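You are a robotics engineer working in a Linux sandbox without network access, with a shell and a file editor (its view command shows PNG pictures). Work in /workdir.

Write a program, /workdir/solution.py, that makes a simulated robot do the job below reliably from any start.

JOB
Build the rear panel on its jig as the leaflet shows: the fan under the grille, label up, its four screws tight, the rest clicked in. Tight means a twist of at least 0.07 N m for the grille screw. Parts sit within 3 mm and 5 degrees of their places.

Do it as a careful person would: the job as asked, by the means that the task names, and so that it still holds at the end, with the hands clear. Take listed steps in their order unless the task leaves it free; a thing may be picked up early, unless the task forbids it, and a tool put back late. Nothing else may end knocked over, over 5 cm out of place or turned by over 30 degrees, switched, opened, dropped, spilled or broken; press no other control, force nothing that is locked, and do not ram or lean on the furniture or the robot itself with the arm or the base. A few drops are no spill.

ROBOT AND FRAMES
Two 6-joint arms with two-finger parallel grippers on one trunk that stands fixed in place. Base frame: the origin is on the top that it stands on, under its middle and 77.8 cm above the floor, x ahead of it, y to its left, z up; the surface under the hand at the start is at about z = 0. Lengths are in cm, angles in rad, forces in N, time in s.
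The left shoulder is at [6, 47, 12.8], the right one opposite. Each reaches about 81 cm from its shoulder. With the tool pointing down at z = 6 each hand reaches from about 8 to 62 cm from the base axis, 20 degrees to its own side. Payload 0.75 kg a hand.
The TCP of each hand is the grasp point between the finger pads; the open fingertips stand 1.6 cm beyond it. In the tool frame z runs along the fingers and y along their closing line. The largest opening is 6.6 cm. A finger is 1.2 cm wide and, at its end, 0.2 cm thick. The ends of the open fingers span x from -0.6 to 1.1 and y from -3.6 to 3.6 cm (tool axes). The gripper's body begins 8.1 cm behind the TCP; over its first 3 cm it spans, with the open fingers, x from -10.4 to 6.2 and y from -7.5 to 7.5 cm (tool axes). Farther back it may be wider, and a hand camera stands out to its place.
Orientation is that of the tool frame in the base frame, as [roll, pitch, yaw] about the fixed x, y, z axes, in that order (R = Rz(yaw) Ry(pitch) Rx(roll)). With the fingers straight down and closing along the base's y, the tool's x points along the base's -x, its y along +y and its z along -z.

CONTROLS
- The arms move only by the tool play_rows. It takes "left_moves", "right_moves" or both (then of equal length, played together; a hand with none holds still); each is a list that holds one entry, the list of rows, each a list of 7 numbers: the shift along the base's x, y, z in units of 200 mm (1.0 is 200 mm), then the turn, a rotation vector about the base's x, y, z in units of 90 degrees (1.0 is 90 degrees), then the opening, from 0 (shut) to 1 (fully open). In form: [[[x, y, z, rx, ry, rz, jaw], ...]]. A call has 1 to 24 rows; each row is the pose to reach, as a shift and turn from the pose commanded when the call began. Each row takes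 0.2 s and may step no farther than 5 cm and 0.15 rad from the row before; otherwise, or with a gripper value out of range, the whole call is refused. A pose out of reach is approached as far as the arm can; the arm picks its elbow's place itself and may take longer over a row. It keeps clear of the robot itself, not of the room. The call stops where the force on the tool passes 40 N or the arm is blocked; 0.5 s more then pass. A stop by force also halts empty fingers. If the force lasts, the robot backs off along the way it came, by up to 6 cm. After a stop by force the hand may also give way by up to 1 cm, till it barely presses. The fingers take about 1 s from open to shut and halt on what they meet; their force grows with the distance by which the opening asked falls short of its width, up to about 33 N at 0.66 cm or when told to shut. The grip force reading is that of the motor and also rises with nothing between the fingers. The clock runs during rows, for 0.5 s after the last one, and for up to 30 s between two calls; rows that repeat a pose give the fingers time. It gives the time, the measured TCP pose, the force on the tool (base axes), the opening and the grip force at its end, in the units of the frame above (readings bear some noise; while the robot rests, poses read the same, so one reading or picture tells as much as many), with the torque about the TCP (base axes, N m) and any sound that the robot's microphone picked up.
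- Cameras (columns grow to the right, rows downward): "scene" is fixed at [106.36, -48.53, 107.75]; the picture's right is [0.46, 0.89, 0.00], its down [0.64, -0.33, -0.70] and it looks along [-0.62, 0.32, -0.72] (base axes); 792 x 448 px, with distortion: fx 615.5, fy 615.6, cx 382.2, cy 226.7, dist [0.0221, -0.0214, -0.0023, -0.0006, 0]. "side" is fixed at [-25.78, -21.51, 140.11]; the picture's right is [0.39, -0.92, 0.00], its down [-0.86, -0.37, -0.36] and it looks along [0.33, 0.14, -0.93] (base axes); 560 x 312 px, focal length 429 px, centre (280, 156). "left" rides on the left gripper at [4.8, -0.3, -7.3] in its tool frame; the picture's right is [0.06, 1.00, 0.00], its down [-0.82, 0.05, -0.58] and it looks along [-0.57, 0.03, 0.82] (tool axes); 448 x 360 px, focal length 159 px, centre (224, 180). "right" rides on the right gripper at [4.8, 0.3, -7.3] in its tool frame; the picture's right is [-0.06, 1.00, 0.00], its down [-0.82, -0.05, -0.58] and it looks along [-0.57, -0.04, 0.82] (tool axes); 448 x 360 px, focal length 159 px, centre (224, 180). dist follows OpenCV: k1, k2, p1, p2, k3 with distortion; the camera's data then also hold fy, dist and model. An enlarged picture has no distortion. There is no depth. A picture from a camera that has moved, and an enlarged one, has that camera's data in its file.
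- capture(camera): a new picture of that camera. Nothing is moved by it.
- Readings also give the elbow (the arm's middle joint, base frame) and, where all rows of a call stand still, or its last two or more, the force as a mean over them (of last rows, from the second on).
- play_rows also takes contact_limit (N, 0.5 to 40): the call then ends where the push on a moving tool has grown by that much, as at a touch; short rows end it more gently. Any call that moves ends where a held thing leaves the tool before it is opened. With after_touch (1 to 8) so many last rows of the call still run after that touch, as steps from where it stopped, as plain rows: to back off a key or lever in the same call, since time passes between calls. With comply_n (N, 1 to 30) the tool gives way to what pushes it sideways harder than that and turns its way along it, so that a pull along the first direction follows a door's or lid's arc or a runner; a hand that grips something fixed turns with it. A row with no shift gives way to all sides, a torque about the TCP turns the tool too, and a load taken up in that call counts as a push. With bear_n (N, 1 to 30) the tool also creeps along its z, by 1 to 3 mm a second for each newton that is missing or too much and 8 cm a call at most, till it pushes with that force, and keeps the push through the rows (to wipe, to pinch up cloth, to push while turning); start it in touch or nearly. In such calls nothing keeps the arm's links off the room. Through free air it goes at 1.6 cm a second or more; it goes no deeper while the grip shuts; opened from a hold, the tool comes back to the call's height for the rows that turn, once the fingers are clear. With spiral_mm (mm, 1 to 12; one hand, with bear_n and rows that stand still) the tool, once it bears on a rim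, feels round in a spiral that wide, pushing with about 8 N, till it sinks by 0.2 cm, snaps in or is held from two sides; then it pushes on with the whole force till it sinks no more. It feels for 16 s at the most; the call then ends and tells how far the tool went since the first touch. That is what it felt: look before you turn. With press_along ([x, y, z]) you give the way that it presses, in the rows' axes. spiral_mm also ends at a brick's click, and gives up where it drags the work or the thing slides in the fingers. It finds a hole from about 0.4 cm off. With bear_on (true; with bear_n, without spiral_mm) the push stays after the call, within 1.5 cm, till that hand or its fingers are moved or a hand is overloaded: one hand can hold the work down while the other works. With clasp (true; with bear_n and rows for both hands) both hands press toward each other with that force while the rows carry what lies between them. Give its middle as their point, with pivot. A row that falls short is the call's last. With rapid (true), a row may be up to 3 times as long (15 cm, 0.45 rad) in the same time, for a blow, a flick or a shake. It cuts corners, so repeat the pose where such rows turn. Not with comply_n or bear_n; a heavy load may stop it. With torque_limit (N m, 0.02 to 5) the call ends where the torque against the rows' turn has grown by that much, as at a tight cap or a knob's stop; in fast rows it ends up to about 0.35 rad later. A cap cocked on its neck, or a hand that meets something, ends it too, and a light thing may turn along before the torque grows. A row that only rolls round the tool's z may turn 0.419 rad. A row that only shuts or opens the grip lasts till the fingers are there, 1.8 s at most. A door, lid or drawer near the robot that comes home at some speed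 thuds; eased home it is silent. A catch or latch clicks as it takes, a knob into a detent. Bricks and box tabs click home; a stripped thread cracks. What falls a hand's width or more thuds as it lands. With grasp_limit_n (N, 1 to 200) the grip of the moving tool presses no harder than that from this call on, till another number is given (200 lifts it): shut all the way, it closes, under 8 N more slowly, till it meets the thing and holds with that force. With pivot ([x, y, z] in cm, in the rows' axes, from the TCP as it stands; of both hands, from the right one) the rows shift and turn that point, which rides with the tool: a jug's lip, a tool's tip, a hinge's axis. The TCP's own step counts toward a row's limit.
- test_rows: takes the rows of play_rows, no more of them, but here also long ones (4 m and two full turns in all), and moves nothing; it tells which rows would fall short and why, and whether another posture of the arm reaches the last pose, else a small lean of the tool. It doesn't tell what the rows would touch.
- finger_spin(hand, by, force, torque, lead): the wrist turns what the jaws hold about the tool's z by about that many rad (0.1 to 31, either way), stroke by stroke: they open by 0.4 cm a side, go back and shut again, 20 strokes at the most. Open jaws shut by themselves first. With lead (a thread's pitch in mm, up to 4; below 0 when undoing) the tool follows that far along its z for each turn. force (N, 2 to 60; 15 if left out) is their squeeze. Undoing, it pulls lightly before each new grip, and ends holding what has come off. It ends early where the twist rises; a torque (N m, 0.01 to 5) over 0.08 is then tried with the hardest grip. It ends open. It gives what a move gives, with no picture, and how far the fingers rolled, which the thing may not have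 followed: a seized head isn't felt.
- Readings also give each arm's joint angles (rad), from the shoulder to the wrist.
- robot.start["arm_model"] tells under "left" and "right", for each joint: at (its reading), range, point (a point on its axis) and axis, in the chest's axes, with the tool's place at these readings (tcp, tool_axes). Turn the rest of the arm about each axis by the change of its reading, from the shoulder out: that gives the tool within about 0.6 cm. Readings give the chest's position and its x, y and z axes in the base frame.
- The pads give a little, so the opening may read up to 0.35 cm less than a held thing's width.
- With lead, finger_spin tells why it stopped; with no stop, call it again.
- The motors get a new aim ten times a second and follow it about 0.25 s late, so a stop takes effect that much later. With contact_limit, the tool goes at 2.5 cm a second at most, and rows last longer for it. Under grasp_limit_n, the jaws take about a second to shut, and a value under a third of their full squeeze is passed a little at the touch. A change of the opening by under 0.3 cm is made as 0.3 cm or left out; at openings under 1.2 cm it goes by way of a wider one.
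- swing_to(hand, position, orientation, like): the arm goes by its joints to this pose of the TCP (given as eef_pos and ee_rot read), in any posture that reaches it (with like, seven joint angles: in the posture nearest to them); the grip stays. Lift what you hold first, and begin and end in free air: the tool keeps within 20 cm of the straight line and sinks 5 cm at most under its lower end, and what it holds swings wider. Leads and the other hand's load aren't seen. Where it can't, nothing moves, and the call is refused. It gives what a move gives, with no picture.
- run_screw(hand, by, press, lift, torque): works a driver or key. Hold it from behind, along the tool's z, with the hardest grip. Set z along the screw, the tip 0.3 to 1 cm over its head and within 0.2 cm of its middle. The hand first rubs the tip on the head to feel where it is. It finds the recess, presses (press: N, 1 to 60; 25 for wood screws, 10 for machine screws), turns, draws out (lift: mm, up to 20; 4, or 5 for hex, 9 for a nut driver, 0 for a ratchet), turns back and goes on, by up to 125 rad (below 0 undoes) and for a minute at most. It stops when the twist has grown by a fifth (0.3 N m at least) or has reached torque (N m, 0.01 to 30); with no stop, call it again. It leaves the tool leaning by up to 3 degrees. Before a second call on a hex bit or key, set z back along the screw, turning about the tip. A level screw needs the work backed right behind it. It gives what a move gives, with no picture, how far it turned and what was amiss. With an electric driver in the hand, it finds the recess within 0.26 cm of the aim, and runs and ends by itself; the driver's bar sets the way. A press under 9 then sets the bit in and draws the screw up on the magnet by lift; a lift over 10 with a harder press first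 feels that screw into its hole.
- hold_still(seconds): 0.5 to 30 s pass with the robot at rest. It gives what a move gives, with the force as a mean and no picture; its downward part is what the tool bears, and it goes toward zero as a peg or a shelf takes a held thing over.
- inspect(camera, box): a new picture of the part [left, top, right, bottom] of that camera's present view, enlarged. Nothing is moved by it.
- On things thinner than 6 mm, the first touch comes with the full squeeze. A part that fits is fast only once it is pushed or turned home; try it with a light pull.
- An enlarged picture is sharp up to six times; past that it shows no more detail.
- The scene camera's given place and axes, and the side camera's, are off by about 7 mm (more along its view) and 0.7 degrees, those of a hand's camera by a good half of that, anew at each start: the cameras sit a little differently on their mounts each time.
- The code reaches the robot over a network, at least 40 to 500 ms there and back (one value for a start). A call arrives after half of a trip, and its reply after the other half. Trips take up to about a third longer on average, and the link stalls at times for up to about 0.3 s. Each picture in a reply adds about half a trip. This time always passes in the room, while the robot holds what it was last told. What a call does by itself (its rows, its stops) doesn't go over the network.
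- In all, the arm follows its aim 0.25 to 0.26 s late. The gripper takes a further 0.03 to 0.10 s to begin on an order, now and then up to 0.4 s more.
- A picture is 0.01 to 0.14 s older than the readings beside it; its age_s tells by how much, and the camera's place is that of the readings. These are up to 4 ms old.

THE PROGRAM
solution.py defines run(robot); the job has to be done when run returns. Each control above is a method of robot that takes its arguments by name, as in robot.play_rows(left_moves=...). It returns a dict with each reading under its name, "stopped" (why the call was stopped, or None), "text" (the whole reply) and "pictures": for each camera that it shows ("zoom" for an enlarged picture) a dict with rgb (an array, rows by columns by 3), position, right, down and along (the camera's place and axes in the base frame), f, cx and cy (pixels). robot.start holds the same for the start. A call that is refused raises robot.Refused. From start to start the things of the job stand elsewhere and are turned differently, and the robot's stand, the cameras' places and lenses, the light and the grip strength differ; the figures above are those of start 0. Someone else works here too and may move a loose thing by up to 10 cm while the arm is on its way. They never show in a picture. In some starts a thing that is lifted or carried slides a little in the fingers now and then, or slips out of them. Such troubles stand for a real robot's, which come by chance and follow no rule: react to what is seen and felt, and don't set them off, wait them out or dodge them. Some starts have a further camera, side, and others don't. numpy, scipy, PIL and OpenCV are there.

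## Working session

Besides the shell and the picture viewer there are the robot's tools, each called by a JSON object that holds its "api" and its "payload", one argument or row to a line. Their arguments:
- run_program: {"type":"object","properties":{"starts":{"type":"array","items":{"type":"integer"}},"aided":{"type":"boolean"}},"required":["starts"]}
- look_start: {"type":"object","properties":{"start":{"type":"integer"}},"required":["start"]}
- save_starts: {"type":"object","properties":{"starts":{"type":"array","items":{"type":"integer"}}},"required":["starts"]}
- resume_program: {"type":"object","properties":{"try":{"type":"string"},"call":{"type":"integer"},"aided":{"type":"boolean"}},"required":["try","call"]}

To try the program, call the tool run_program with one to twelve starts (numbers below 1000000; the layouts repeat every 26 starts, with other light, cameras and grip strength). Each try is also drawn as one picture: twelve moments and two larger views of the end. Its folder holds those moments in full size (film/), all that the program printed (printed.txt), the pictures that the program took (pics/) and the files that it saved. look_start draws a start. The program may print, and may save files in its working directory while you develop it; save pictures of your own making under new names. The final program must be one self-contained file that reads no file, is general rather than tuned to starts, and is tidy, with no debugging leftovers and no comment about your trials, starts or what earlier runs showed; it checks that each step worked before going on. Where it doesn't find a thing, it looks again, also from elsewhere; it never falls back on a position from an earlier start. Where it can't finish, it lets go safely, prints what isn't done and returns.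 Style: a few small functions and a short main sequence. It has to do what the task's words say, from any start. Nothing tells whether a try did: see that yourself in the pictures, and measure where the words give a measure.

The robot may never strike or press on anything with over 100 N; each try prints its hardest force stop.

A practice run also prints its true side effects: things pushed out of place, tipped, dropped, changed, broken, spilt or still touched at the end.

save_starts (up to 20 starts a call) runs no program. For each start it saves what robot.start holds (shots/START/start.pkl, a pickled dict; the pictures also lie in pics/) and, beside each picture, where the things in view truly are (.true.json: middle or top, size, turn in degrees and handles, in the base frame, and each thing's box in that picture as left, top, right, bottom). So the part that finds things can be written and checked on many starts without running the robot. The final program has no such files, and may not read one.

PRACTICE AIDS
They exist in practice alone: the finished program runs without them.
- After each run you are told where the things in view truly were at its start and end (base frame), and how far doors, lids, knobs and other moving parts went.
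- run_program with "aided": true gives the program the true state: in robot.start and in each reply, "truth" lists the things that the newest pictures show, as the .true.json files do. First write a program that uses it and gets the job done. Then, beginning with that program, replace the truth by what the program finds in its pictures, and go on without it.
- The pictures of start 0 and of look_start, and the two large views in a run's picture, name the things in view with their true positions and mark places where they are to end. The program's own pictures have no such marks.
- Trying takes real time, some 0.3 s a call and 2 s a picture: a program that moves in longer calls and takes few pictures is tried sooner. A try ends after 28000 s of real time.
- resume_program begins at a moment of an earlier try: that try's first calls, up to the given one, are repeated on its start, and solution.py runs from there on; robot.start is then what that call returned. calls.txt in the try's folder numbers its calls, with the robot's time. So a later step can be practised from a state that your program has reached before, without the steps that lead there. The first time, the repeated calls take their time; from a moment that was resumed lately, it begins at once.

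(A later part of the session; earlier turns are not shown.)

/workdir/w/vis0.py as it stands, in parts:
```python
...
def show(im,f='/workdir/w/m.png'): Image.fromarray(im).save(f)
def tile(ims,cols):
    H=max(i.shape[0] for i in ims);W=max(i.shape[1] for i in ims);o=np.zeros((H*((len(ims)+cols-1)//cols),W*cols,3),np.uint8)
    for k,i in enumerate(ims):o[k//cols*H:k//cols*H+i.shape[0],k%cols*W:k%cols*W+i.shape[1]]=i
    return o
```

View /workdir/start0/pics/000_scene.png

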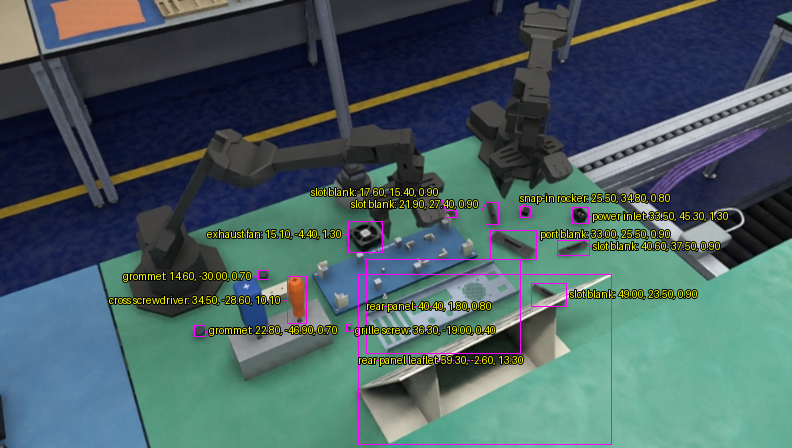

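```bash
mkdir -p /workdir/src && cd /workdir && cat > src/a_geom.py <<'EOF'
"""Builds the rear panel on its jig with two arms and their hand cameras.

Lengths are in cm, angles in rad unless a name says degrees, poses are 4 x 4 matrices.
"""
from itertools import product

import cv2
import numpy as np
from scipy.optimize import least_squares
from scipy.spatial import ConvexHull
from scipy.spatial.transform import Rotation

# ---------------------------------------------------------------- geometry

X, Y, Z = np.eye(3)
DOWN = np.diag([-1.0, 1.0, -1.0, 1.0])
norm, inv = np.linalg.norm, np.linalg.inv


class Trouble(Exception):
    """A step did not work out."""


def pose(place=(0, 0, 0), turn=(0, 0, 0)):
    T = np.eye(4)
    T[:3, :3], T[:3, 3] = cv2.Rodrigues(np.array(turn, float))[0], place
    return T


def spin(axis, degrees):
    return pose(turn=np.radians(degrees) * axis)


def apply(T, points):
    return np.asarray(points, float) @ T[:3, :3].T + T[:3, 3]


def nudge(T, step):
    """T shifted by step[:3] and turned about its own origin by step[3:], in the outer axes."""
    out = pose(turn=step[3:]) @ T
    out[:3, 3] = T[:3, 3] + step[:3]
    return out


def between(A, B):
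    """The step that nudges A onto B."""
    return np.r_[B[:3, 3] - A[:3, 3], Rotation.from_matrix(B[:3, :3] @ A[:3, :3].T).as_rotvec()]


def raised(T, height):
    return pose(height * Z) @ T


def heading(vector):
    return np.degrees(np.arctan2(vector[1], vector[0]))


def turns(axis, angles):
    """Rotation matrices about the y (1) or z (2) axis."""
    R = np.zeros(np.shape(angles) + (3, 3))
    i, j = (axis + 1) % 3, (axis + 2) % 3
    R[..., axis, axis] = 1
    R[..., i, i] = R[..., j, j] = np.cos(angles)
    R[..., j, i] = np.sin(angles)
    R[..., i, j] = -np.sin(angles)
    return R


# ---------------------------------------------------------------- kinematics

UPPER_ARM, FOREARM, HAND = np.array([6.0, 0, 30]), 30.0, 20.0
JOINT_LOW = np.array([-3.054, -1.815, 0.25, -3.054, 0.15, -3.054])
JOINT_HIGH = np.array([3.054, 1.222, 3.107, 3.054, 2.199, 3.054])


def shoulder(sign):
    return np.array([6.0, -47 * sign, 12.8])


def forward(q, sign):
    """Tool poses, elbows and wrists for joint angles (..., 6); sign is 1 right, -1 left."""
    upper = turns(2, sign * q[..., 0]) @ turns(1, q[..., 1])
    fore = upper @ turns(1, q[..., 2])
    T = np.zeros(q.shape[:-1] + (4, 4))
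    T[..., :3, :3] = fore @ turns(2, sign * q[..., 3]) @ turns(1, q[..., 4]) @ turns(2, sign * q[..., 5])
    elbow = shoulder(sign) + upper @ UPPER_ARM
    wrist = elbow + FOREARM * fore[..., 2]
    T[..., :3, 3], T[..., 3, 3] = wrist + HAND * T[..., :3, 2], 1
    return T, elbow, wrist


def inverse(T, sign):
    """Elbow-up joint angles for tool poses (..., 4, 4)."""
    x, y, z = np.moveaxis(T[..., :3, 3] - HAND * T[..., :3, 2] - shoulder(sign), -1, 0)
    upper, crook = norm(UPPER_ARM), np.arctan2(UPPER_ARM[0], UPPER_ARM[2])
    bend = np.arccos(np.clip((x * x + y * y + z * z - upper ** 2 - FOREARM ** 2) / (2 * upper * FOREARM), -1, 1))
    pan = np.arctan2(y, x)
    lift = np.arctan2(np.hypot(x, y), z) - np.arctan2(FOREARM * np.sin(bend), upper + FOREARM * np.cos(bend))
    W = np.swapaxes(turns(2, pan) @ turns(1, lift + bend), -1, -2) @ T[..., :3, :3]
    return np.stack([sign * pan, lift - crook, bend + crook, sign * np.arctan2(W[..., 1, 2], W[..., 0, 2]),
                     np.arccos(np.clip(W[..., 2, 2], -1, 1)), sign * np.arctan2(W[..., 2, 1], -W[..., 2, 0])], -1)
EOF
cat > w/lib1.py <<'EOF'
import sys,pickle,time
exec(open('/workdir/src/a_geom.py').read())
np.set_printoptions(precision=3,suppress=True,linewidth=200)
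LOG=[]
def save(): pickle.dump(LOG,open('log.pkl','wb'))
def tool(p,yaw=0,tilt=0): return pose(p)@spin(Z,yaw)@spin(Y,tilt)@DOWN
def lookpose(P,az,el,dist,up=20):
    R=spin(Z,az)@spin(Y,35-up-el)@DOWN
    v=spin(Z,az)[:3,:3]@[np.sin(np.radians(el)),0,-np.cos(np.radians(el))]
    return pose(np.array(P)-v*dist-R[:3,:3]@[4.8,0,-7.3])@R
class Arm:
    def __init__(s,robot,side):
        s.robot=robot;s.side=side;s.sign=1 if side=='right' else -1
        s.take(robot.start);s.cmd=s.T.copy();s.jaw=1.
    def take(s,r):
        s.r=r;s.T=pose(r[s.side+'_eef_pos'],Rotation.from_euler('xyz',r[s.side+'_ee_rot']).as_rotvec());s.q=inverse(s.T,s.sign);s.w=r[s.side+'_gripper_width']
    def swing(s,T):
        r=s.robot.swing_to(hand=s.side,position=T[:3,3].tolist(),orientation=Rotation.from_matrix(T[:3,:3]).as_euler('xyz').tolist())
        s.take(r);s.cmd=T.copy();return r
    def play(s,Ts,jaw=None,**k):
        if jaw is not None:s.jaw=jaw
        for i in range(0,len(Ts),24):
            ch=Ts[i:i+24];q0=s.q
            rows=[[*(between(s.cmd,T)/([20]*3+[np.pi/2]*3)).tolist(),float(s.jaw)] for T in ch]
            r=s.robot.play_rows(**{s.side+'_moves':[rows]},**k)
            s.take(r);s.cmd=ch[-1].copy()
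            LOG.append(('move',s.side,np.array([inverse(T,s.sign) for T in ch]),q0,s.q,{a:b for a,b in r.items() if a!='pictures'}))
            if r['stopped']:
                print('STOP',r['stopped']);break
        return r
    def jpath(s,q0,q1):
        n=2
        while True:
            Ts=forward(np.linspace(q0,q1,n),s.sign)[0];d=np.array([between(A,B) for A,B in zip(Ts,Ts[1:])])
            if norm(d[:,:3],axis=1).max()<4.5 and norm(d[:,3:],axis=1).max()<.14: return list(Ts[1:])
            n+=1
    def jgo(s,q,hold=1,**k):
        P=s.jpath(inverse(s.cmd,s.sign),q);return s.play(P+P[-1:]*hold,**k)
    def ok(s,T):
        q=inverse(T,s.sign);return (q>JOINT_LOW+.04).all() and (q<JOINT_HIGH-.04).all()
    def go(s,T,hold=1,**k): return s.jgo(inverse(T,s.sign),hold,**k)
    def shot(s,tag,zoom=1,c=(224,180),cam=None):
        cam=cam or s.side
        if zoom==1: r=s.robot.capture(camera=cam);p=r['pictures'][cam]
        else:
            w,h=224/zoom,180/zoom
            r=s.robot.inspect(camera=cam,box=[int(round(v)) for v in (c[0]-w,c[1]-h,c[0]+w,c[1]+h)]);p=r['pictures']['zoom']
        LOG.append(('pic',s.side,tag,p,s.T.copy(),s.q.copy(),s.w,r.get('truth')))
        return p
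EOF
cat > solution.py <<'EOF'
import sys; sys.path.insert(0,'/workdir/w')
from lib1 import *
def run(robot):
  try:
    L=Arm(robot,'left');R=Arm(robot,'right')
    print(L.q,robot.start['left_joint angles'])
    for a in (L,R):
        T=forward(a.q,a.sign)[0];r=a.swing(raised(T,2));print(r['text']);print('lag',1000*(inverse(a.cmd,a.sign)-a.q))
        a.play([a.cmd]*2);print('lag',1000*(inverse(a.cmd,a.sign)-a.q))
    R.go(tool((20,-40,28),0));
    # lag over the workspace
    for a in (L,R):
        s=-a.sign
        for r_ in (22,30,38,46,54,58):
            for z in (22,):
                h=np.radians(-50*s);p=shoulder(a.sign)*(1,1,0)+(r_*np.cos(h),r_*np.sin(h),z if r_<56 else 16)
                if a is R: p=shoulder(a.sign)*(1,1,0)+(r_*np.cos(1.3),r_*np.sin(1.3),z if r_<56 else 16)
                q=inverse(tool(p,-50*s),a.sign);a.jgo(q)
                for d in (1,-1):
                    a.jgo(q+d*.05,hold=2);l1=inverse(a.cmd,a.sign)-a.q
                    a.play([a.cmd]*5);l2=inverse(a.cmd,a.sign)-a.q
                    print(a.side,r_,d,(1000*l1).round(1),(1000*l2).round(1))
        a.go(tool((20,40*s,28),0))
    # calibration views
    for a in (L,R):
        s=-a.sign
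        for P,az,el,d in (((24,4*s,1),-60,20,30),((24,4*s,1),0,25,24),((24,6*s,1),-120,25,22),((24,8*s,1),-90,45,22),((24,10*s,1),-30,0,18),((24,10*s,1),-170,30,20),((24,2*s,1),-80,55,24),((24,10*s,1),40,35,20),((24,8*s,1),-100,5,17)):
            T=lookpose(P,az*s,el,d)
            if not a.ok(T) or (a is R and abs(az)<50): print('no',az);continue
            a.go(T,2);a.shot('cal')
        a.go(tool((20,40*s,28),0))
    # hand seen by the other camera
    L.go(tool((22,6,18),0))
    R.go(lookpose((22,6,26),90,80,26));R.shot('hand');R.shot('hand',2,(224,122));R.shot('hand',6,(224,70))
    L.go(tool((22,6,18),-90),jaw=1);R.shot('hand');R.shot('hand',2,(224,122))
    L.play([L.cmd],jaw=.15);R.shot('hand',2,(224,122));L.play([L.cmd],jaw=1)
    L.go(tool((22,6,18),90));R.shot('hand');R.shot('hand',2,(224,122))
    R.go(tool((20,-40,28),0));L.go(tool((25,20,24),0))
    L.go(lookpose((57,-3,14),-25,75,30));L.shot('leaf')
    for u in (140,224,308):
        for v in (70,150): L.shot('leaf',4,(u,v))
    L.go(tool((25,20,24),0))
    for tag,P,azs,z in (('rocker',(37.5,40.1,.8),(-21,69,-111),6),('fan',(29.9,38.7,1.2),(-60,30,-15),3),('grommet',(4.3,-13.1,.7),(),6)):
        for az in azs:
            for el,dist in ((5,15),(40,16),(66,19)):
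                T=lookpose(P,az,el,dist)
                if not L.ok(T): print('no',tag,az,el);continue
                L.go(raised(T,4),0);L.go(T,2);p=L.shot(tag,1)
                L.shot(tag+'z',z*.7,(224,122))
            L.go(raised(T,6),0)
  finally: save()
EOF
grep -A16 '===== 5 ' w/sum.txt | grep leaf; python -c "
import sys; sys.path.insert(0,'w')
from lib1 import *
q=np.array([.7,.1,1.4,.3,1.6,.7])
for s in(1,-1):print(inverse(forward(q,s)[0],s))"
```

```text
[0.7 0.1 1.4 0.3 1.6 0.7]
[0.7 0.1 1.4 0.3 1.6 0.7]
```

{"api": "look_start", "payload": {
  "start": 5
}}

```text
time: 0.0
left_eef_pos: [27.37, 22.53, 33.65]
left_ee_rot: [3.133, -0.007, 3.14]
left_ft_force: [0.0, 0.4, 0.0]
left_moment: [0.0, 0.04, 0.03]
left_gripper_width: 6.59
left_grasp_force: 0.0
left_joint angles: [0.853, -0.044, 0.0, 1.253, 0.0, 1.943, 0.852]
left_elbow: [9.09, 43.5, 43.0]
right_eef_pos: [29.04, -0.21, 22.58]
right_ee_rot: [-3.131, -0.005, -3.14]
right_ft_force: [-0.6, -1.0, -0.4]
right_moment: [0.01, -0.02, 0.0]
right_gripper_width: 6.59
right_grasp_force: 0.1
right_joint angles: [1.114, 0.756, 0.0, 0.401, 0.0, 1.995, 1.112]
right_elbow: [17.0, -24.61, 30.51]
chest position: [-0.02, 0.01, 12.8]
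chest axes: [[1.0, -0.0002, 0.0], [0.0002, 1.0, 0.0], [0.0, 0.0, 1.0]]
pictures: runs/008_start5/pics/000_scene.png, runs/008_start5/pics/000_right.png, runs/008_start5/pics/000_left.png, runs/008_start5/pics/000_side.png
```

View /workdir/runs/008_start5/pics/000_side.png

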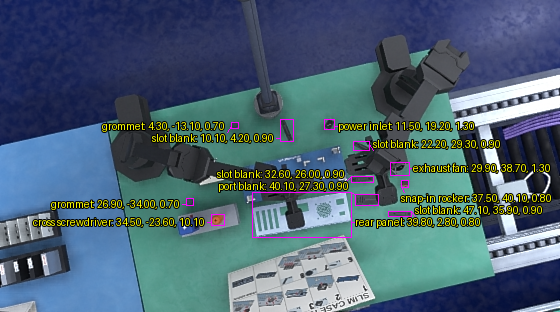

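{"api": "run_program", "payload": {
  "starts": [5],
  "aided": true
}}

```text
start 5: the program crashed; ended at 2 s after 3 calls; force stops 0; side effects: none; picture: runs/009_start5/film.png
truly, at the start (base frame, cm): exhaust fan middle [29.9, 38.7, 1.3], turned -150.0 degrees; rear panel middle [39.8, 2.8, 0.8], turned -93.0 degrees; grille screw middle [14.8, -22.4, 0.4], turned 128.0 degrees; grille screw middle [12.2, -4.1, 0.4], turned 27.0 degrees; grille screw middle [2.3, -18.2, 0.4], turned 84.0 degrees; grille screw middle [25.7, -18.8, 0.4], turned -121.0 degrees; power inlet middle [11.5, 19.2, 1.3], turned -43.0 degrees; snap-in rocker middle [37.5, 40.1, 0.8], turned 69.0 degrees; port blank middle [40.1, 27.3, 0.9], turned -101.0 degrees; grommet middle [26.9, -34.0, 0.7], turned -10.0 degrees; grommet middle [4.3, -13.1, 0.7], turned -69.0 degrees; slot blank middle [22.2, 29.3, 0.9], turned -39.0 degrees; slot blank middle [32.6, 26.0, 0.9], turned -10.0 degrees; slot blank middle [10.1, 4.2, 0.9], turned 99.0 degrees; slot blank middle [47.1, 35.9, 0.9], turned -14.0 degrees; cross screwdriver middle [34.5, -23.6, 10.1], turned -90.0 degrees
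truly, at the end (base frame, cm): exhaust fan middle [29.9, 38.7, 1.3], turned -150.0 degrees; rear panel middle [39.8, 2.8, 0.8], turned -93.0 degrees; grille screw middle [14.8, -22.4, 0.4], turned 128.0 degrees; grille screw middle [12.2, -4.1, 0.4], turned 27.0 degrees; grille screw middle [2.3, -18.2, 0.4], turned 84.0 degrees; grille screw middle [25.7, -18.8, 0.4], turned -121.0 degrees; power inlet middle [11.5, 19.2, 1.3], turned -43.0 degrees; snap-in rocker middle [37.5, 40.1, 0.8], turned 69.0 degrees; port blank middle [40.1, 27.3, 0.9], turned -101.0 degrees; grommet middle [26.9, -34.0, 0.7], turned -10.0 degrees; grommet middle [4.3, -13.1, 0.7], turned -69.0 degrees; slot blank middle [22.2, 29.3, 0.9], turned -39.0 degrees; slot blank middle [32.6, 26.0, 0.9], turned -10.0 degrees; slot blank middle [10.1, 4.2, 0.9], turned 99.0 degrees; slot blank middle [47.1, 35.9, 0.9], turned -14.0 degrees; cross screwdriver middle [34.5, -23.6, 10.1], turned -90.0 degrees
[ 0.853 -0.045  1.254 -0.     1.943  0.851] [0.853, -0.044, 0.0, 1.253, 0.0, 1.943, 0.852]
time: 0.9
left_eef_pos: [27.36, 22.57, 35.17]
left_ee_rot: [3.124, -0.014, 3.142]
left_ft_force: [-5.1, 6.4, -9.3]
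left_moment: [-0.16, -0.18, 0.04]
left_gripper_width: 6.59
left_grasp_force: 0.1
left_joint angles: [0.853, -0.014, 0.0, 1.164, -0.002, 2.014, 0.852]
left_elbow: [9.6, 42.8, 42.91]
right_eef_pos: [29.04, -0.2, 22.59]
right_ee_rot: [-3.131, -0.005, -3.14]
right_ft_force: [-2.7, -3.9, -2.5]
right_moment: [0.04, -0.06, -0.03]
right_gripper_width: 6.59
right_grasp_force: 0.1
right_joint angles: [1.114, 0.756, 0.0, 0.401, 0.0, 1.995, 1.112]
right_elbow: [17.0, -24.61, 30.51]
chest position: [-0.02, 0.01, 12.8]
chest axes: [[1.0, 0.0, 0.0], [0.0, 1.0, 0.0], [0.0, 0.0, 1.0]]
lag [  0.194   1.134 -19.112   0.689   6.594  -1.429]
lag [  0.423   0.408 -17.142   0.696   5.351  -1.196]
Traceback (most recent call last):
  File "solution.py", line 8, in run
    T=forward(a.q,a.sign)[0];r=a.swing(raised(T,2));print(r['text']);print('lag',1000*(inverse(a.cmd,a.sign)-a.q))
                               ~~~~~~~^^^^^^^^^^^^^
  File "/workdir/w/lib1.py", line 18, in swing
    r=s.robot.swing_to(hand=s.side,position=T[:3,3].tolist(),orientation=Rotation.from_matrix(T[:3,:3]).as_euler('xyz').tolist())
Refused: it found no way there; nothing moved
```

```bash
cd /workdir && python - <<'EOF'
s=open('solution.py').read()
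s=s.replace("""    for a in (L,R):
        T=forward(a.q,a.sign)[0];r=a.swing(raised(T,2));print(r['text']);""","""    R.go(tool((20,-40,28),0));
    for a in (L,R):
        T=forward(a.q,a.sign)[0];r=a.swing(raised(T,0));""")
open('solution.py','w').write(s)
EOF
```

```text
(no output)
```

{"api": "run_program", "payload": {
  "starts": [5],
  "aided": true
}}

```text
start 5: the program ran to its end; ended at 253 s after 200 calls; force stops 0; side effects: none; picture: runs/010_start5/film.png
truly, at the start (base frame, cm): exhaust fan middle [29.9, 38.7, 1.3], turned -150.0 degrees; rear panel middle [39.8, 2.8, 0.8], turned -93.0 degrees; grille screw middle [14.8, -22.4, 0.4], turned 128.0 degrees; grille screw middle [12.2, -4.1, 0.4], turned 27.0 degrees; grille screw middle [2.3, -18.2, 0.4], turned 84.0 degrees; grille screw middle [25.7, -18.8, 0.4], turned -121.0 degrees; power inlet middle [11.5, 19.2, 1.3], turned -43.0 degrees; snap-in rocker middle [37.5, 40.1, 0.8], turned 69.0 degrees; port blank middle [40.1, 27.3, 0.9], turned -101.0 degrees; grommet middle [26.9, -34.0, 0.7], turned -10.0 degrees; grommet middle [4.3, -13.1, 0.7], turned -69.0 degrees; slot blank middle [22.2, 29.3, 0.9], turned -39.0 degrees; slot blank middle [32.6, 26.0, 0.9], turned -10.0 degrees; slot blank middle [10.1, 4.2, 0.9], turned 99.0 degrees; slot blank middle [47.1, 35.9, 0.9], turned -14.0 degrees; cross screwdriver middle [34.5, -23.6, 10.1], turned -90.0 degrees
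truly, at the end (base frame, cm): exhaust fan middle [29.9, 38.7, 1.3], turned -150.0 degrees; rear panel middle [39.8, 2.8, 0.8], turned -93.0 degrees; grille screw middle [14.8, -22.4, 0.4], turned 128.0 degrees; grille screw middle [12.2, -4.1, 0.4], turned 27.0 degrees; grille screw middle [2.3, -18.2, 0.4], turned 84.0 degrees; power inlet middle [11.5, 19.2, 1.3], turned -43.0 degrees; snap-in rocker middle [37.5, 40.1, 0.8], turned 69.0 degrees; port blank middle [40.1, 27.3, 0.9], turned -101.0 degrees; grommet middle [26.9, -34.0, 0.7], turned -10.0 degrees; grommet middle [4.3, -13.1, 0.7], turned -69.0 degrees; slot blank middle [22.2, 29.3, 0.9], turned -39.0 degrees; slot blank middle [32.6, 26.0, 0.9], turned -10.0 degrees; slot blank middle [10.1, 4.2, 0.9], turned 99.0 degrees; slot blank middle [47.1, 35.9, 0.9], turned -14.0 degrees; exhaust fan rotor middle [29.9, 38.7, 1.2], turned to 0.0 degrees (shut 0.0, open 360.0); electric cross screwdriver middle [34.4, -32.3, 15.9], turned -90.0 degrees
truly, parts that move: way bar (green end pushed in: it drives in; red: o slides from -5 (shut) to 5 (open) mm: 5 at the start, 5 to 5 on the way, 5 at the end; exhaust fan rotor turns from 0 (shut) to 360 (open) degrees: 0 at the start, 0 to 0 on the way, 0 at the end
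[ 0.853 -0.045  1.254 -0.     1.943  0.851] [0.853, -0.044, 0.0, 1.253, 0.0, 1.943, 0.852]
lag [-0.047 -2.34   1.648  1.399 -0.814 -0.723]
lag [-0.247 -2.207  0.424  1.395  0.276 -0.927]
lag [ 0.609  1.219 -2.061  0.003  0.835  0.619]
lag [ 0.609  1.312 -2.46   0.004  1.14   0.623]
left 22 1 [ 6.5  3.8 -0.2 -0.2  3.6  3.1] [ 6.1  3.4 -1.5 -0.3  3.2  2.6]
left 22 -1 [  1.7 -17.3 -14.   -5.1  -6.3  -1.1] [  0.8 -16.5 -12.8  -4.9  -4.4  -4.1]
left 30 1 [ 6.6 -7.1  5.   2.3  4.9  9.1] [ 6.2 -6.4  2.5  2.2  5.8  8.7]
left 30 -1 [  1.5 -27.8 -13.8  -3.1  -2.8   1.8] [  1.7 -28.4 -10.7  -3.2  -3.3   2. ]
left 38 1 [ 4.4 -5.5  4.4  0.   6.2  5.1] [ 4.2 -6.5  3.8 -0.3  4.9  3.9]
left 38 -1 [ -3.1 -30.1 -19.1  -0.5  -2.2  -0.3] [ -3.2 -30.8 -14.7   0.5  -3.9  -1.4]
left 46 1 [  0.4 -12.5   9.9   2.   -2.3  -0.9] [  0.2 -13.3   9.9   1.9  -3.6  -1.1]
left 46 -1 [ -4.6 -44.3   0.1  -1.  -14.7  -5.3] [ -4.3 -45.1   4.7  -1.  -16.4  -5.8]
left 54 1 [  0.3 -24.4  24.4   2.  -14.5   0. ] [  0.1 -16.2   7.4   2.4  -5.8   1.4]
left 54 -1 [ -3.3 -23.2 -41.5   0.3  19.4  -1.7] [ -2.9 -27.5 -34.4   0.4  14.6  -1.1]
left 58 1 [ 1.  -5.4  3.1  2.8 -0.1  2.5] [ 0.9 -2.9 -4.3  2.8  3.7  2.6]
left 58 -1 [ -4.5 -31.1 -34.4  -3.    8.3  -1.6] [ -4.1 -32.4 -30.7  -3.    6.   -1.1]
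right 22 1 [4.  0.5 4.9 4.2 1.8 4.4] [ 2.7 -0.4  3.6  4.9  1.3  3.3]
right 22 -1 [ -5.2 -24.4 -17.2  -0.    0.9  -6. ] [ -4.7 -21.2 -18.2  -0.4   3.1  -5.3]
right 30 1 [ 5.9 -1.5  9.8  2.3  0.8  1.7] [ 6.1 -1.3  7.8  1.9  1.7  2. ]
right 30 -1 [ -3.7 -34.   -9.1   1.3  -5.7  -8.4] [ -2.7 -32.9  -8.1   1.   -5.6  -7.2]
right 38 1 [ 3.9 -0.1 -0.2  3.4  2.2  2.6] [ 3.3 -1.2 -0.3  3.3  1.2  2.1]
right 38 -1 [  0.5 -35.  -14.7   0.3  -6.1   4.4] [  1.5 -32.4 -15.5  -0.2  -3.4   5.4]
right 46 1 [ 3.7 -3.1 -0.4  6.6  3.8  4.4] [ 3.4 -4.9  0.5  1.4  0.6  5.5]
right 46 -1 [ -1.4 -45.6 -10.   -1.4  -7.1   0.2] [ -1.5 -44.2  -9.4  -0.8  -5.    0.2]
right 54 1 [  3.9  -1.5 -24.   -0.1  12.2  -1.3] [  3.6  -5.1 -16.8  -0.1   8.6  -0.8]
right 54 -1 [ -4.  -81.2  50.   -2.5 -36.2  -2.5] [ -4.3 -58.9   8.4  -2.1 -13.   -4.5]
right 58 1 [  4.3  23.2 -71.6   3.   39.5   4.4] [  4.3  17.1 -60.7   1.9  33.    3.8]
right 58 -1 [  0.3 -65.4  33.5  -0.1 -20.2  -1.6] [  0.2 -71.8  50.    0.9 -28.5  -1. ]
no 0
no -30
no 40
no fan -15 66
```

```bash
cd /workdir/w && cat > v1.py <<'EOF'
from lib1 import *
from vis0 import tile,show
log=pickle.load(open(f'../runs/{sys.argv[1]}/log.pkl','rb'))
ims=[l[3]['rgb'][::-1,::-1] if len(sys.argv)>5 else l[3]['rgb'] for l in log if l[0]=='pic' and l[2]==sys.argv[2]]
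ims=eval('ims'+sys.argv[4])
show(tile([(255*(i/255.)**.7).astype(np.uint8) for i in ims],int(sys.argv[3])))
EOF
python v1.py 010_start5 hand 4 '[:]'; cp m.png m2.png; python v1.py 010_start5 leaf 3 '[:]'
```

```text
(no output)
```

View /workdir/w/m2.png

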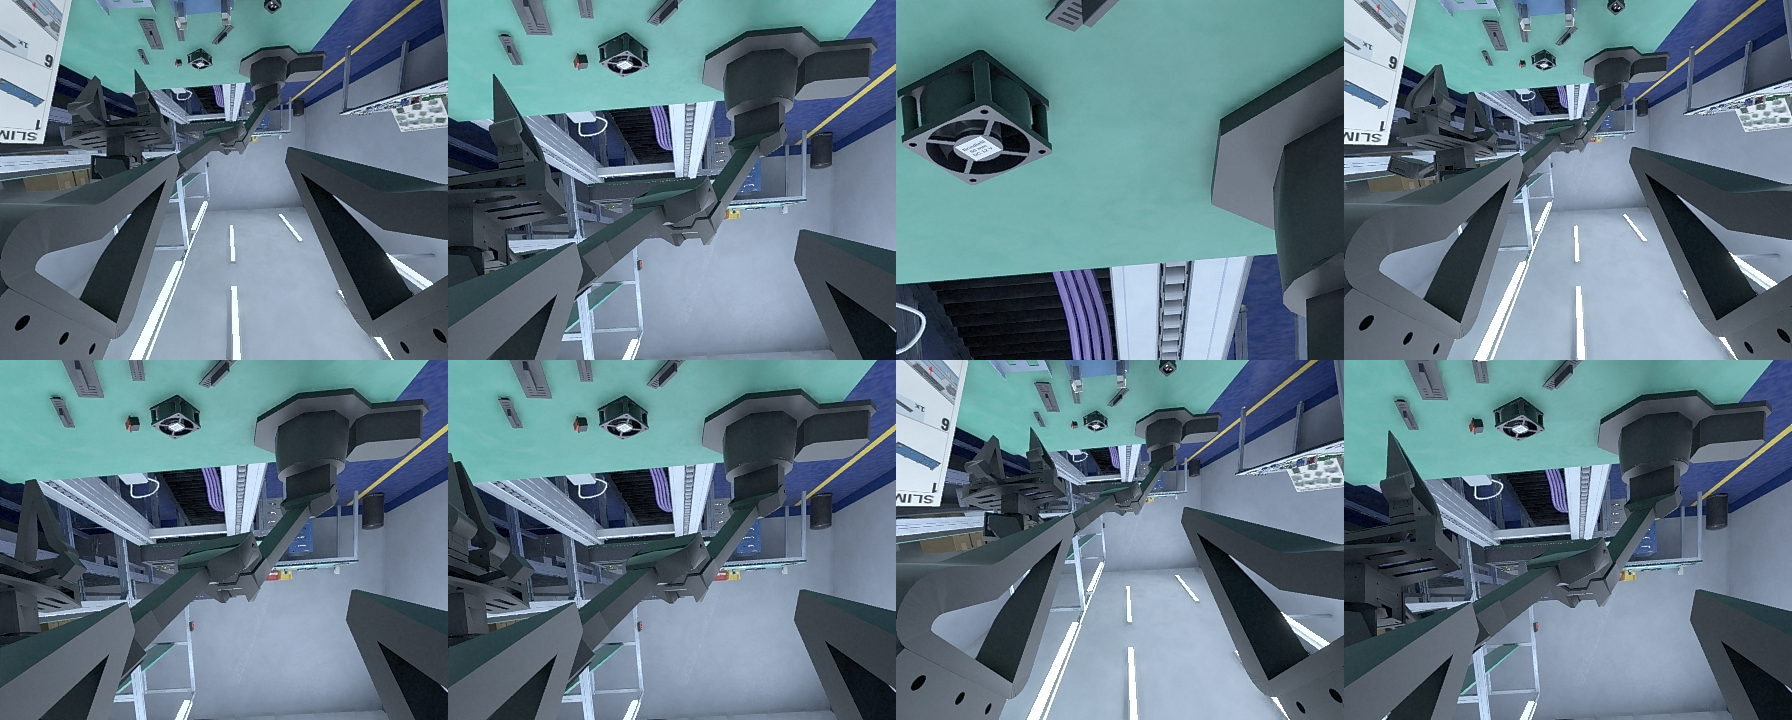

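View /workdir/w/m.png

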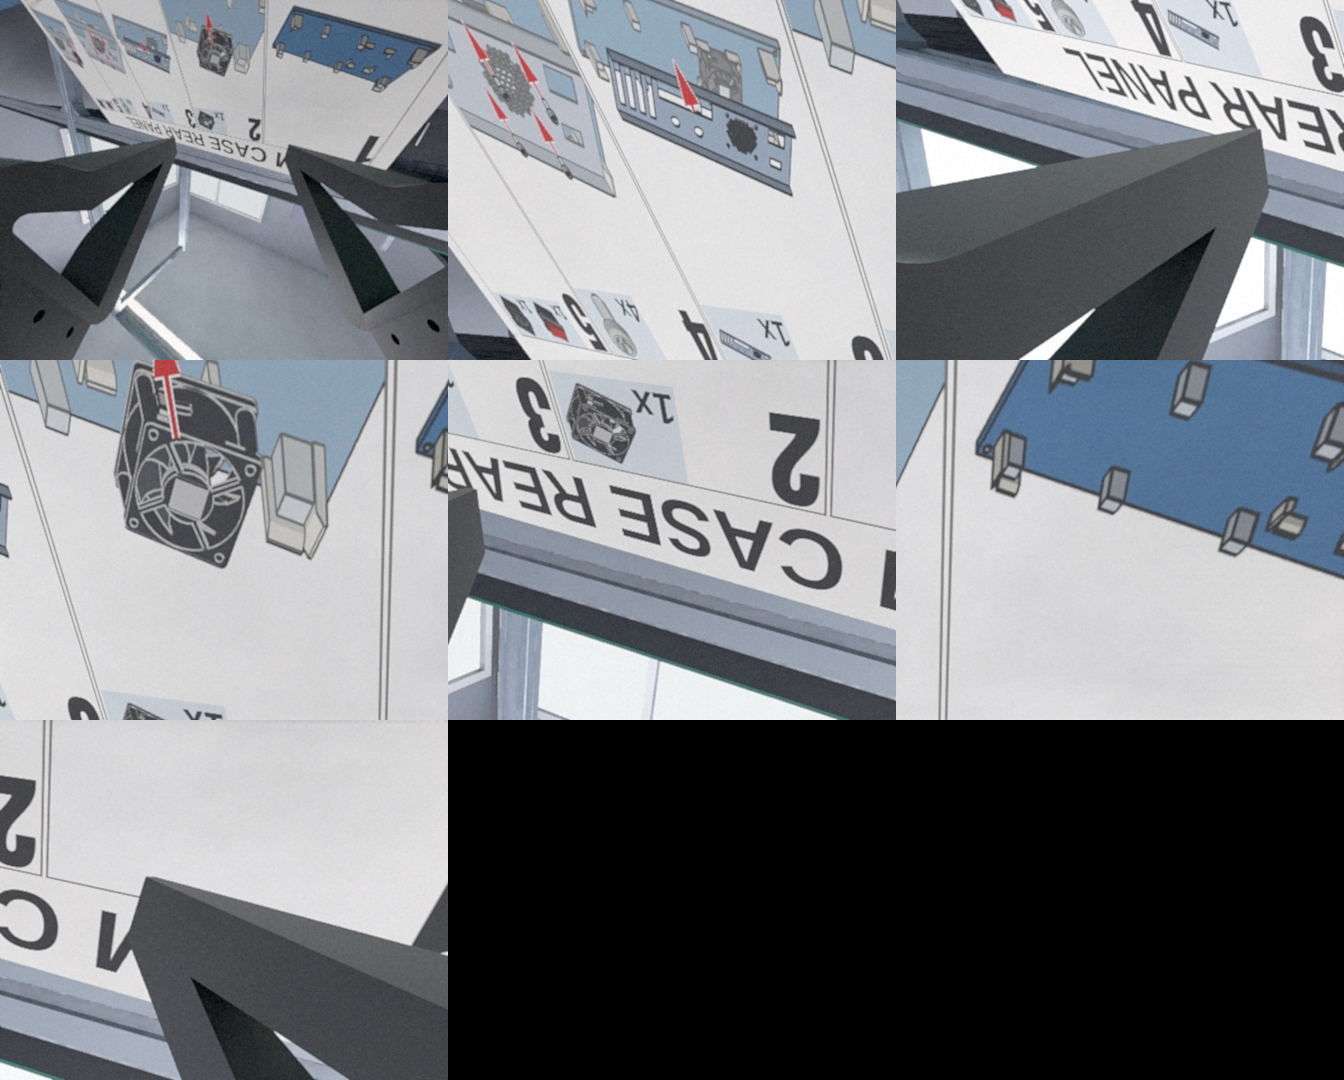

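```bash
cd /workdir/w && cat > t1.py <<'EOF'
from lib1 import *
log=pickle.load(open(f'../runs/010_start5/log.pkl','rb'))
for i,l in enumerate(log):
    if l[0]=='move':
        s=1 if l[1]=='right' else -1
        d=between(forward(l[4],s)[0],forward(l[2][-1],s)[0])
        if norm(d[:3])>2.5: print(i,l[1],forward(l[2][-1],s)[0][:3,3],d,l[5]['text'][:150].split('\n')[0],[t for t in l[5]['text'].split('\n') if not t.startswith(('left_','right_','chest','time'))])
    elif l[2] in('hand','leaf'): print(i,l[2],l[3]['position'],l[4][:3,3]) if l[3]['f']<170 else 0
EOF
python t1.py
```

```text
32 left [45.729  5.584 19.68 ] [ 0.189  0.254  2.8   -0.04  -0.041  0.004] time: 52.7 ["left joints allow a turn about the tool's z of: [2.967, -2.967]"]
33 left [45.729  5.584 19.68 ] [ 0.179  0.234  2.77  -0.04  -0.041  0.004] time: 54.3 ["left joints allow a turn about the tool's z of: [2.967, -2.967]"]
34 left [20. 40. 28.] [-25.44   31.77    7.13   -0.007   0.099   0.772] time: 55.3 ['left hand out of reach, approached as far as the arm can: row 2 (row 2: joint 3 at its end (1 is at the shoulder); short by 3.0 cm and 0.052 rad)', "left joints allow a turn about the tool's z of: [2.967, -2.967]"]
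53 right [21.828 -2.528 25.986] [ 0.008 -0.278  2.496  0.059 -0.021 -0.001] time: 84.8 ["right joints allow a turn about the tool's z of: [2.618, -3.316]"]
58 right [23.871  3.922 25.755] [ 0.123 -0.511  3.079  0.063 -0.024 -0.001] time: 92.5 ["right joints allow a turn about the tool's z of: [2.618, -3.316]"]
59 right [23.871  3.922 25.755] [ 0.121 -0.528  2.985  0.059 -0.022 -0.   ] time: 94.1 ["right joints allow a turn about the tool's z of: [2.618, -3.316]"]
63 right [24.991  7.158 19.68 ] [-0.079 -0.202  2.81   0.049 -0.017  0.003] time: 100.2 ["right joints allow a turn about the tool's z of: [2.618, -3.316]"]
64 right [24.991  7.158 19.68 ] [-0.086 -0.194  2.704  0.048 -0.016  0.003] time: 101.8 ["right joints allow a turn about the tool's z of: [2.618, -3.316]"]
66 left [21.579  8.194 22.337] [-23.931  -0.026   1.487  -0.027   0.03   -0.272] time: 106.5 ['left hand out of reach, approached as far as the arm can: row 1 (row 1: the arm is stretched; short by 2.6 cm and 0.087 rad)', "left joints allow a turn about the tool's z of: [2.967, -2.967]"]
68 left [19.852  4.    16.396] [-23.718  -0.66   -0.104  -0.046   0.023  -0.268] time: 109.3 ["left joints allow a turn about the tool's z of: [4.189, -1.92]"]
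70 left [25.651  8.86  14.583] [-19.249   3.64   -1.047  -0.076   0.076  -1.972] time: 110.9 ['left hand out of reach, approached as far as the arm can: row 4 (row 4: joint 3 at its end (1 is at the shoulder); short by 0.6 cm and 0.14 rad)', "left joints allow a turn about the tool's z of: [3.665, -2.269]"]
72 left [24.    15.749 12.634] [-20.87   10.489  -3.066  -0.371  -0.213  -1.448] time: 111.9 ['left hand out of reach, approached as far as the arm can: row 1 (row 1: joint 3 at its end (1 is at the shoulder); short by 1.2 cm and 0.105 rad)', "left joints allow a turn about the tool's z of: [3.665, -2.269]"]
74 left [26.379  8.626 10.706] [-18.541   3.366  -3.934   0.034   0.395  -0.388] time: 112.9 ['left hand out of reach, approached as far as the arm can: row 1 (row 1: the arm is stretched; short by 1.0 cm and 0.105 rad)', "left joints allow a turn about the tool's z of: [3.665, -2.269]"]
76 left [27.421 10.603 12.512] [-18.199   4.053  -2.778  -0.172  -0.329  -1.381] time: 116.1 ['left hand out of reach, approached as far as the arm can: row 12 (row 12: the arm is stretched; short by 0.3 cm and 0.14 rad)', "left joints allow a turn about the tool's z of: [2.269, -3.665]"]
78 left [22.039 13.119 12.259] [-23.221   9.129  -5.811  -0.305  -0.732  -1.248] time: 120.0 ["left joints allow a turn about the tool's z of: [3.665, -2.443]"]
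80 left [20.58   7.13  12.165] [-16.809   2.869  -1.695   0.025   0.052  -0.685] time: 124.0 ['left hand out of reach, approached as far as the arm can: row 16 (row 16: the arm is stretched; short by 0.3 cm and 0.087 rad)', "left joints allow a turn about the tool's z of: [5.236, -0.698]"]
82 left [23.657  6.052  9.913] [-13.663   1.672  -4.717   0.227   0.767  -2.974] time: 125.0 ['left hand out of reach, approached as far as the arm can: row 1 (row 1: the arm is stretched; short by 0.3 cm and 0.07 rad)', "left joints allow a turn about the tool's z of: [5.236, -0.698]"]
84 left [20. 40. 28.] [-19.933  31.267   9.922  -0.22    0.316  -1.547] time: 126.2 ['left hand out of reach, approached as far as the arm can: row 2 (row 2: joint 5 at its end (1 is at the shoulder); short by 0.8 cm and 0.035 rad)', "left joints allow a turn about the tool's z of: [5.411, -0.698]"]
98 left [22.  6. 18.] [-17.887  -2.848  -0.71   -0.21    0.313  -1.55 ] time: 148.5 ['left hand out of reach, approached as far as the arm can: row 1 (row 1: joint 5 at its end (1 is at the shoulder); short by 2.8 cm and 0.0 rad)', "left joints allow a turn about the tool's z of: [5.411, -0.698]"]
100 hand [ 21.7  -19.87  30.6 ] [ 22.   -11.18  31.72]
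103 left [22.  6. 18.] [-18.37   -1.86   -1.77   -0.097   0.195  -1.603] time: 156.8 ["left joints allow a turn about the tool's z of: [4.014, -2.094]"]
104 hand [ 21.67 -19.88  30.49] [ 22.   -11.18  31.72]
106 left [22.  6. 18.] [-18.37   -1.85   -1.85   -0.095   0.193  -1.604] time: 158.6 ["left joints allow a turn about the tool's z of: [4.014, -2.094]"]
108 left [22.  6. 18.] [-18.38   -1.88   -1.92   -0.093   0.192  -1.605] time: 160.3 ["left joints allow a turn about the tool's z of: [4.014, -2.094]"]
109 left [22.  6. 18.] [-17.676  -2.925  -0.067  -0.348   0.056  -0.062] time: 163.6 ['left hand out of reach, approached as far as the arm can: row 13 (row 13: joint 5 at its end (1 is at the shoulder); short by 0.1 cm and 0.14 rad)', "left joints allow a turn about the tool's z of: [5.411, -0.524]"]
110 hand [ 21.64 -19.85  30.35] [ 22.   -11.18  31.72]
113 left [25. 20. 24.] [-17.84   -2.86   -1.18    0.061   0.274  -0.078] time: 171.7 ["left joints allow a turn about the tool's z of: [3.665, -2.269]"]
114 left [38.642  5.56  22.271] [-17.788  -3.2    -2.019   0.224   0.224   0.033] time: 174.6 ["left joints allow a turn about the tool's z of: [5.411, -0.698]"]
115 leaf [48.89 12.05 21.26] [56.43  8.76 24.29]
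122 left [25. 20. 24.] [-17.84   -3.08   -0.43    0.058   0.268  -0.074] time: 178.5 ["left joints allow a turn about the tool's z of: [3.665, -2.269]"]
123 left [39.509 39.329 11.72 ] [-17.341  -3.101  -2.      0.171   0.243  -0.091] time: 180.5 ["left joints allow a turn about the tool's z of: [2.793, -3.316]"]
124 left [39.509 39.329  7.72 ] [-17.601  -3.221  -2.34    0.174   0.249  -0.091] time: 181.8 ["left joints allow a turn about the tool's z of: [2.793, -3.316]"]
127 left [34.84  41.121 12.469] [-17.66   -3.089  -1.071   0.209   0.203  -0.031] time: 183.7 ["left joints allow a turn about the tool's z of: [2.094, -3.84]"]
128 left [34.84  41.121  8.469] [-17.5    -3.189  -2.561   0.211   0.239  -0.031] time: 184.9 ["left joints allow a turn about the tool's z of: [1.92, -4.014]"]
131 left [29.412 43.205 11.664] [-17.638  -3.195  -1.456   0.214   0.213   0.017] time: 186.7 ["left joints allow a turn about the tool's z of: [0.698, -5.236]"]
132 left [29.412 43.205  7.664] [-17.498  -3.245  -2.516   0.208   0.238   0.017] time: 187.9 ["left joints allow a turn about the tool's z of: [0.524, -5.411]"]
135 left [29.412 43.205 13.664] [-17.188  -3.045  -0.986   0.231   0.208   0.013] time: 189.3 ["left joints allow a turn about the tool's z of: [0.873, -5.061]"]
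136 left [38.271 42.109 11.72 ] [-17.309  -3.241  -1.84   -0.258   0.163  -0.086] time: 193.1 ["left joints allow a turn about the tool's z of: [4.363, -1.571]"]
137 left [38.271 42.109  7.72 ] [-17.599  -3.151  -2.5    -0.258   0.169  -0.091] time: 194.3 ["left joints allow a turn about the tool's z of: [4.363, -1.571]"]
140 left [36.479 37.44  12.469] [-17.731  -3.04   -0.661  -0.247   0.171  -0.029] time: 196.5 ["left joints allow a turn about the tool's z of: [4.887, -1.047]"]
141 left [36.479 37.44   8.469] [-17.531  -3.18   -2.321  -0.242   0.202  -0.034] time: 197.7 ["left joints allow a turn about the tool's z of: [4.887, -1.047]"]
144 left [34.395 32.012 11.664] [-17.455  -3.408  -1.766  -0.24    0.192   0.023] time: 199.5 ["left joints allow a turn about the tool's z of: [5.236, -0.873]"]
145 left [34.395 32.012  7.664] [-17.525  -3.348  -2.266  -0.241   0.205   0.015] time: 200.7 ["left joints allow a turn about the tool's z of: [5.236, -0.698]"]
148 left [34.395 32.012 13.664] [-17.555  -3.358  -0.446  -0.267   0.169   0.028] time: 202.0 ["left joints allow a turn about the tool's z of: [5.061, -0.873]"]
149 left [36.545 37.903 11.627] [-17.385  -3.117  -1.793   0.275  -0.155  -0.093] time: 207.6 ["left joints allow a turn about the tool's z of: [1.396, -4.712]"]
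150 left [36.729 38.091 11.72 ] [-17.421  -3.119  -1.83    0.25   -0.19   -0.097] time: 208.6 ["left joints allow a turn about the tool's z of: [1.222, -4.712]"]
151 left [36.729 38.091  7.72 ] [-17.481  -3.239  -2.33    0.253  -0.183  -0.088] time: 209.8 ["left joints allow a turn about the tool's z of: [1.222, -4.712]"]
154 left [38.521 42.76  12.469] [-17.499  -3.15   -1.771   0.238  -0.232  -0.036] time: 212.1 ["left joints allow a turn about the tool's z of: [1.222, -4.887]"]
155 left [38.521 42.76   8.469] [-17.569  -3.21   -1.601   0.244  -0.237  -0.034] time: 213.3 ["left joints allow a turn about the tool's z of: [1.047, -4.887]"]
158 left [40.605 48.188 11.664] [-16.015   1.058   0.584  -0.078  -0.138  -0.006] time: 214.8 ['left hand out of reach, approached as far as the arm can: row 2 (row 2: joint 5 at its end (1 is at the shoulder); short by 1.4 cm and 0.105 rad)', "left joints allow a turn about the tool's z of: [1.222, -4.712]"]
159 left [40.605 48.188  7.664] [-15.675   1.088   2.324  -0.069  -0.171   0.002] time: 216.0 ["left joints allow a turn about the tool's z of: [1.047, -4.887]"]
162 left [40.605 48.188 13.664] [-15.865   1.058   2.594  -0.072  -0.153  -0.007] time: 217.4 ['left hand out of reach, approached as far as the arm can: row 2 (row 2: joint 5 at its end (1 is at the shoulder); short by 1.1 cm and 0.0 rad)', "left joints allow a turn about the tool's z of: [1.222, -4.712]"]
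163 left [30.976 36.836 12.12 ] [-15.714   0.946   2.59   -0.008  -0.105  -0.126] time: 220.9 ["left joints allow a turn about the tool's z of: [2.443, -3.665]"]
164 left [30.976 36.836  8.12 ] [-15.794   0.966   1.18    0.003  -0.071  -0.125] time: 222.1 ["left joints allow a turn about the tool's z of: [2.443, -3.665]"]
167 left [28.475 41.167 12.869] [-15.855   1.087   2.239   0.025  -0.153  -0.069] time: 224.3 ["left joints allow a turn about the tool's z of: [1.745, -4.189]"]
168 left [28.475 41.167  8.869] [-15.975   1.197   1.219   0.029  -0.119  -0.068] time: 225.6 ["left joints allow a turn about the tool's z of: [1.745, -4.189]"]
171 left [25.568 46.203 12.064] [-15.852   0.933   2.034   0.038  -0.159  -0.004] time: 227.5 ["left joints allow a turn about the tool's z of: [1.047, -4.887]"]
172 left [25.568 46.203  8.064] [-15.792   1.073   0.914   0.042  -0.134  -0.004] time: 228.7 ["left joints allow a turn about the tool's z of: [0.873, -5.061]"]
175 left [25.568 46.203 14.064] [-15.722   1.193   2.114   0.055  -0.166  -0.015] time: 230.2 ["left joints allow a turn about the tool's z of: [1.222, -4.887]"]
176 left [31.764 39.776 12.12 ] [-15.386   0.926   1.55    0.062  -0.017  -0.117] time: 234.2 ["left joints allow a turn about the tool's z of: [3.665, -2.269]"]
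177 left [31.764 39.776  8.12 ] [-15.866   0.886   1.18    0.058  -0.003  -0.117] time: 235.4 ["left joints allow a turn about the tool's z of: [3.665, -2.269]"]
180 left [27.433 37.275 12.869] [-15.897   0.895   2.009   0.104  -0.     -0.072] time: 237.5 ["left joints allow a turn about the tool's z of: [4.189, -1.745]"]
181 left [27.433 37.275  8.869] [-15.727   0.985   0.839   0.113   0.026  -0.071] time: 238.7 ["left joints allow a turn about the tool's z of: [4.363, -1.745]"]
184 left [22.397 34.368 12.064] [-15.793   1.048   1.934   0.122   0.02   -0.021] time: 240.6 ["left joints allow a turn about the tool's z of: [5.236, -0.873]"]
185 left [22.397 34.368  8.064] [-15.873   1.108   1.094   0.131   0.046  -0.016] time: 241.8 ["left joints allow a turn about the tool's z of: [5.411, -0.698]"]
188 left [22.397 34.368 14.064] [-15.713   0.888   2.294   0.109   0.018  -0.003] time: 243.2 ["left joints allow a turn about the tool's z of: [5.061, -0.873]"]
189 left [31.979 38.143 12.12 ] [-15.481   1.013   1.75    0.036  -0.052  -0.121] time: 246.6 ["left joints allow a turn about the tool's z of: [2.967, -2.967]"]
190 left [31.979 38.143  8.12 ] [-15.831   1.033   1.31    0.042  -0.044  -0.12 ] time: 247.8 ["left joints allow a turn about the tool's z of: [2.967, -2.967]"]
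193 left [27.148 39.437 12.869] [-15.812   1.007   1.999   0.092  -0.094  -0.071] time: 249.7 ["left joints allow a turn about the tool's z of: [2.967, -3.142]"]
194 left [27.148 39.437  8.869] [-15.722   0.987   0.979   0.105  -0.061  -0.066] time: 250.9 ["left joints allow a turn about the tool's z of: [2.793, -3.142]"]
197 left [21.532 40.942 14.064] [-15.848   1.252   1.614   0.11   -0.081   0.001] time: 253.2 ["left joints allow a turn about the tool's z of: [2.094, -4.014]"]
```

```bash
cd /workdir
python - <<'EOF'
s=open('w/lib1.py').read()
s=s.replace("            if r['stopped']:","            if 'out of reach' in r['text'] or (not k and norm(s.cmd[:3,3]-s.T[:3,3])>4): save();raise Trouble(r['text'])\n            if r['stopped']:")
s=s.replace("(q>JOINT_LOW+.04).all()","q[2]>.5 and (q>JOINT_LOW+.04).all()")
open('w/lib1.py','w').write(s)
EOF
cat > solution.py <<'EOF'
import sys; sys.path.insert(0,'/workdir/w')
from lib1 import *
def run(robot):
  try:
    L=Arm(robot,'left');R=Arm(robot,'right')
    R.go(tool((20,-40,28),0));L.go(tool((24,12,14),0))
    for a in (L,R): a.swing(a.cmd)
    a=L;q=inverse(tool((24,8,12),-60),-1)
    lag=lambda:(1000*(inverse(a.cmd,a.sign)-a.q)).round(1)
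    for i in range(4):
        a.jgo(q+.1,2);l=lag();a.jgo(q-.05,2);print(l,lag())
    for d in (1,-1):
      for i in range(9):
        a.jgo(q+d*(i-4)*.0125,1);print(d,lag())
    for d in (1,-1):
      for i in range(12):
        a.jgo(q-.05+.04*(d<0)+d*(i+1)*.0033,1);print(d,(1000*(a.q-q+.05)).round(1),lag())
    for a in (L,R):
        s=-a.sign
        for P,az,el,d in (((24,4*s,1),-60,20,30),((24,4*s,1),0,25,24),((24,6*s,1),-120,25,22),((24,8*s,1),-90,45,22),((24,10*s,1),-30,0,18),((24,10*s,1),-170,30,20),((24,2*s,1),-80,55,24),((24,10*s,1),40,35,20),((24,8*s,1),-100,5,17)):
            T=lookpose(P,az*s,el,d)
            if not a.ok(T) or (a is R and abs(az)<50): print('no',az);continue
            a.go(T,2);a.shot('cal')
        a.go(tool((20,40*s,28),0))
    L.go(tool((22,6,18),0))
    R.go(lookpose((22,6,26),90,80,26));R.shot('hand',2,(224,122));R.shot('hand',6,(224,72))
    L.go(tool((22,6,18),-90),jaw=1);R.shot('hand',2,(224,122))
    L.play([L.cmd],jaw=.15);R.shot('hand',6,(224,72));L.play([L.cmd],jaw=1)
    L.go(tool((22,6,18),90));R.shot('hand',2,(224,122))
    R.go(tool((20,-40,28),0));L.go(tool((25,20,24),0))
    L.go(lookpose((57,-3,8),-20,62,32));L.shot('leaf')
    for u in (120,190,260,330):
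        for v in (122,): L.shot('leaf',5,(u,v))
    L.go(tool((25,20,24),0))
    for tag,P,azs,z in (('rocker',(37.5,40.1,.8),(-21,69,-111),6),('fan',(29.9,38.7,1.2),(-60,30,-105),3)):
        for az in azs:
            for el,dist in ((5,15),(40,16),(66,19)):
                T=lookpose(P,az,el,dist)
                if not L.ok(T): print('no',tag,az,el);continue
                L.go(raised(T,4),0);L.go(T,2)
                L.shot(tag,z*.8,(224,122))
            L.go(raised(T,6),0)
  finally: save()
EOF
```

```text
(no output)
```

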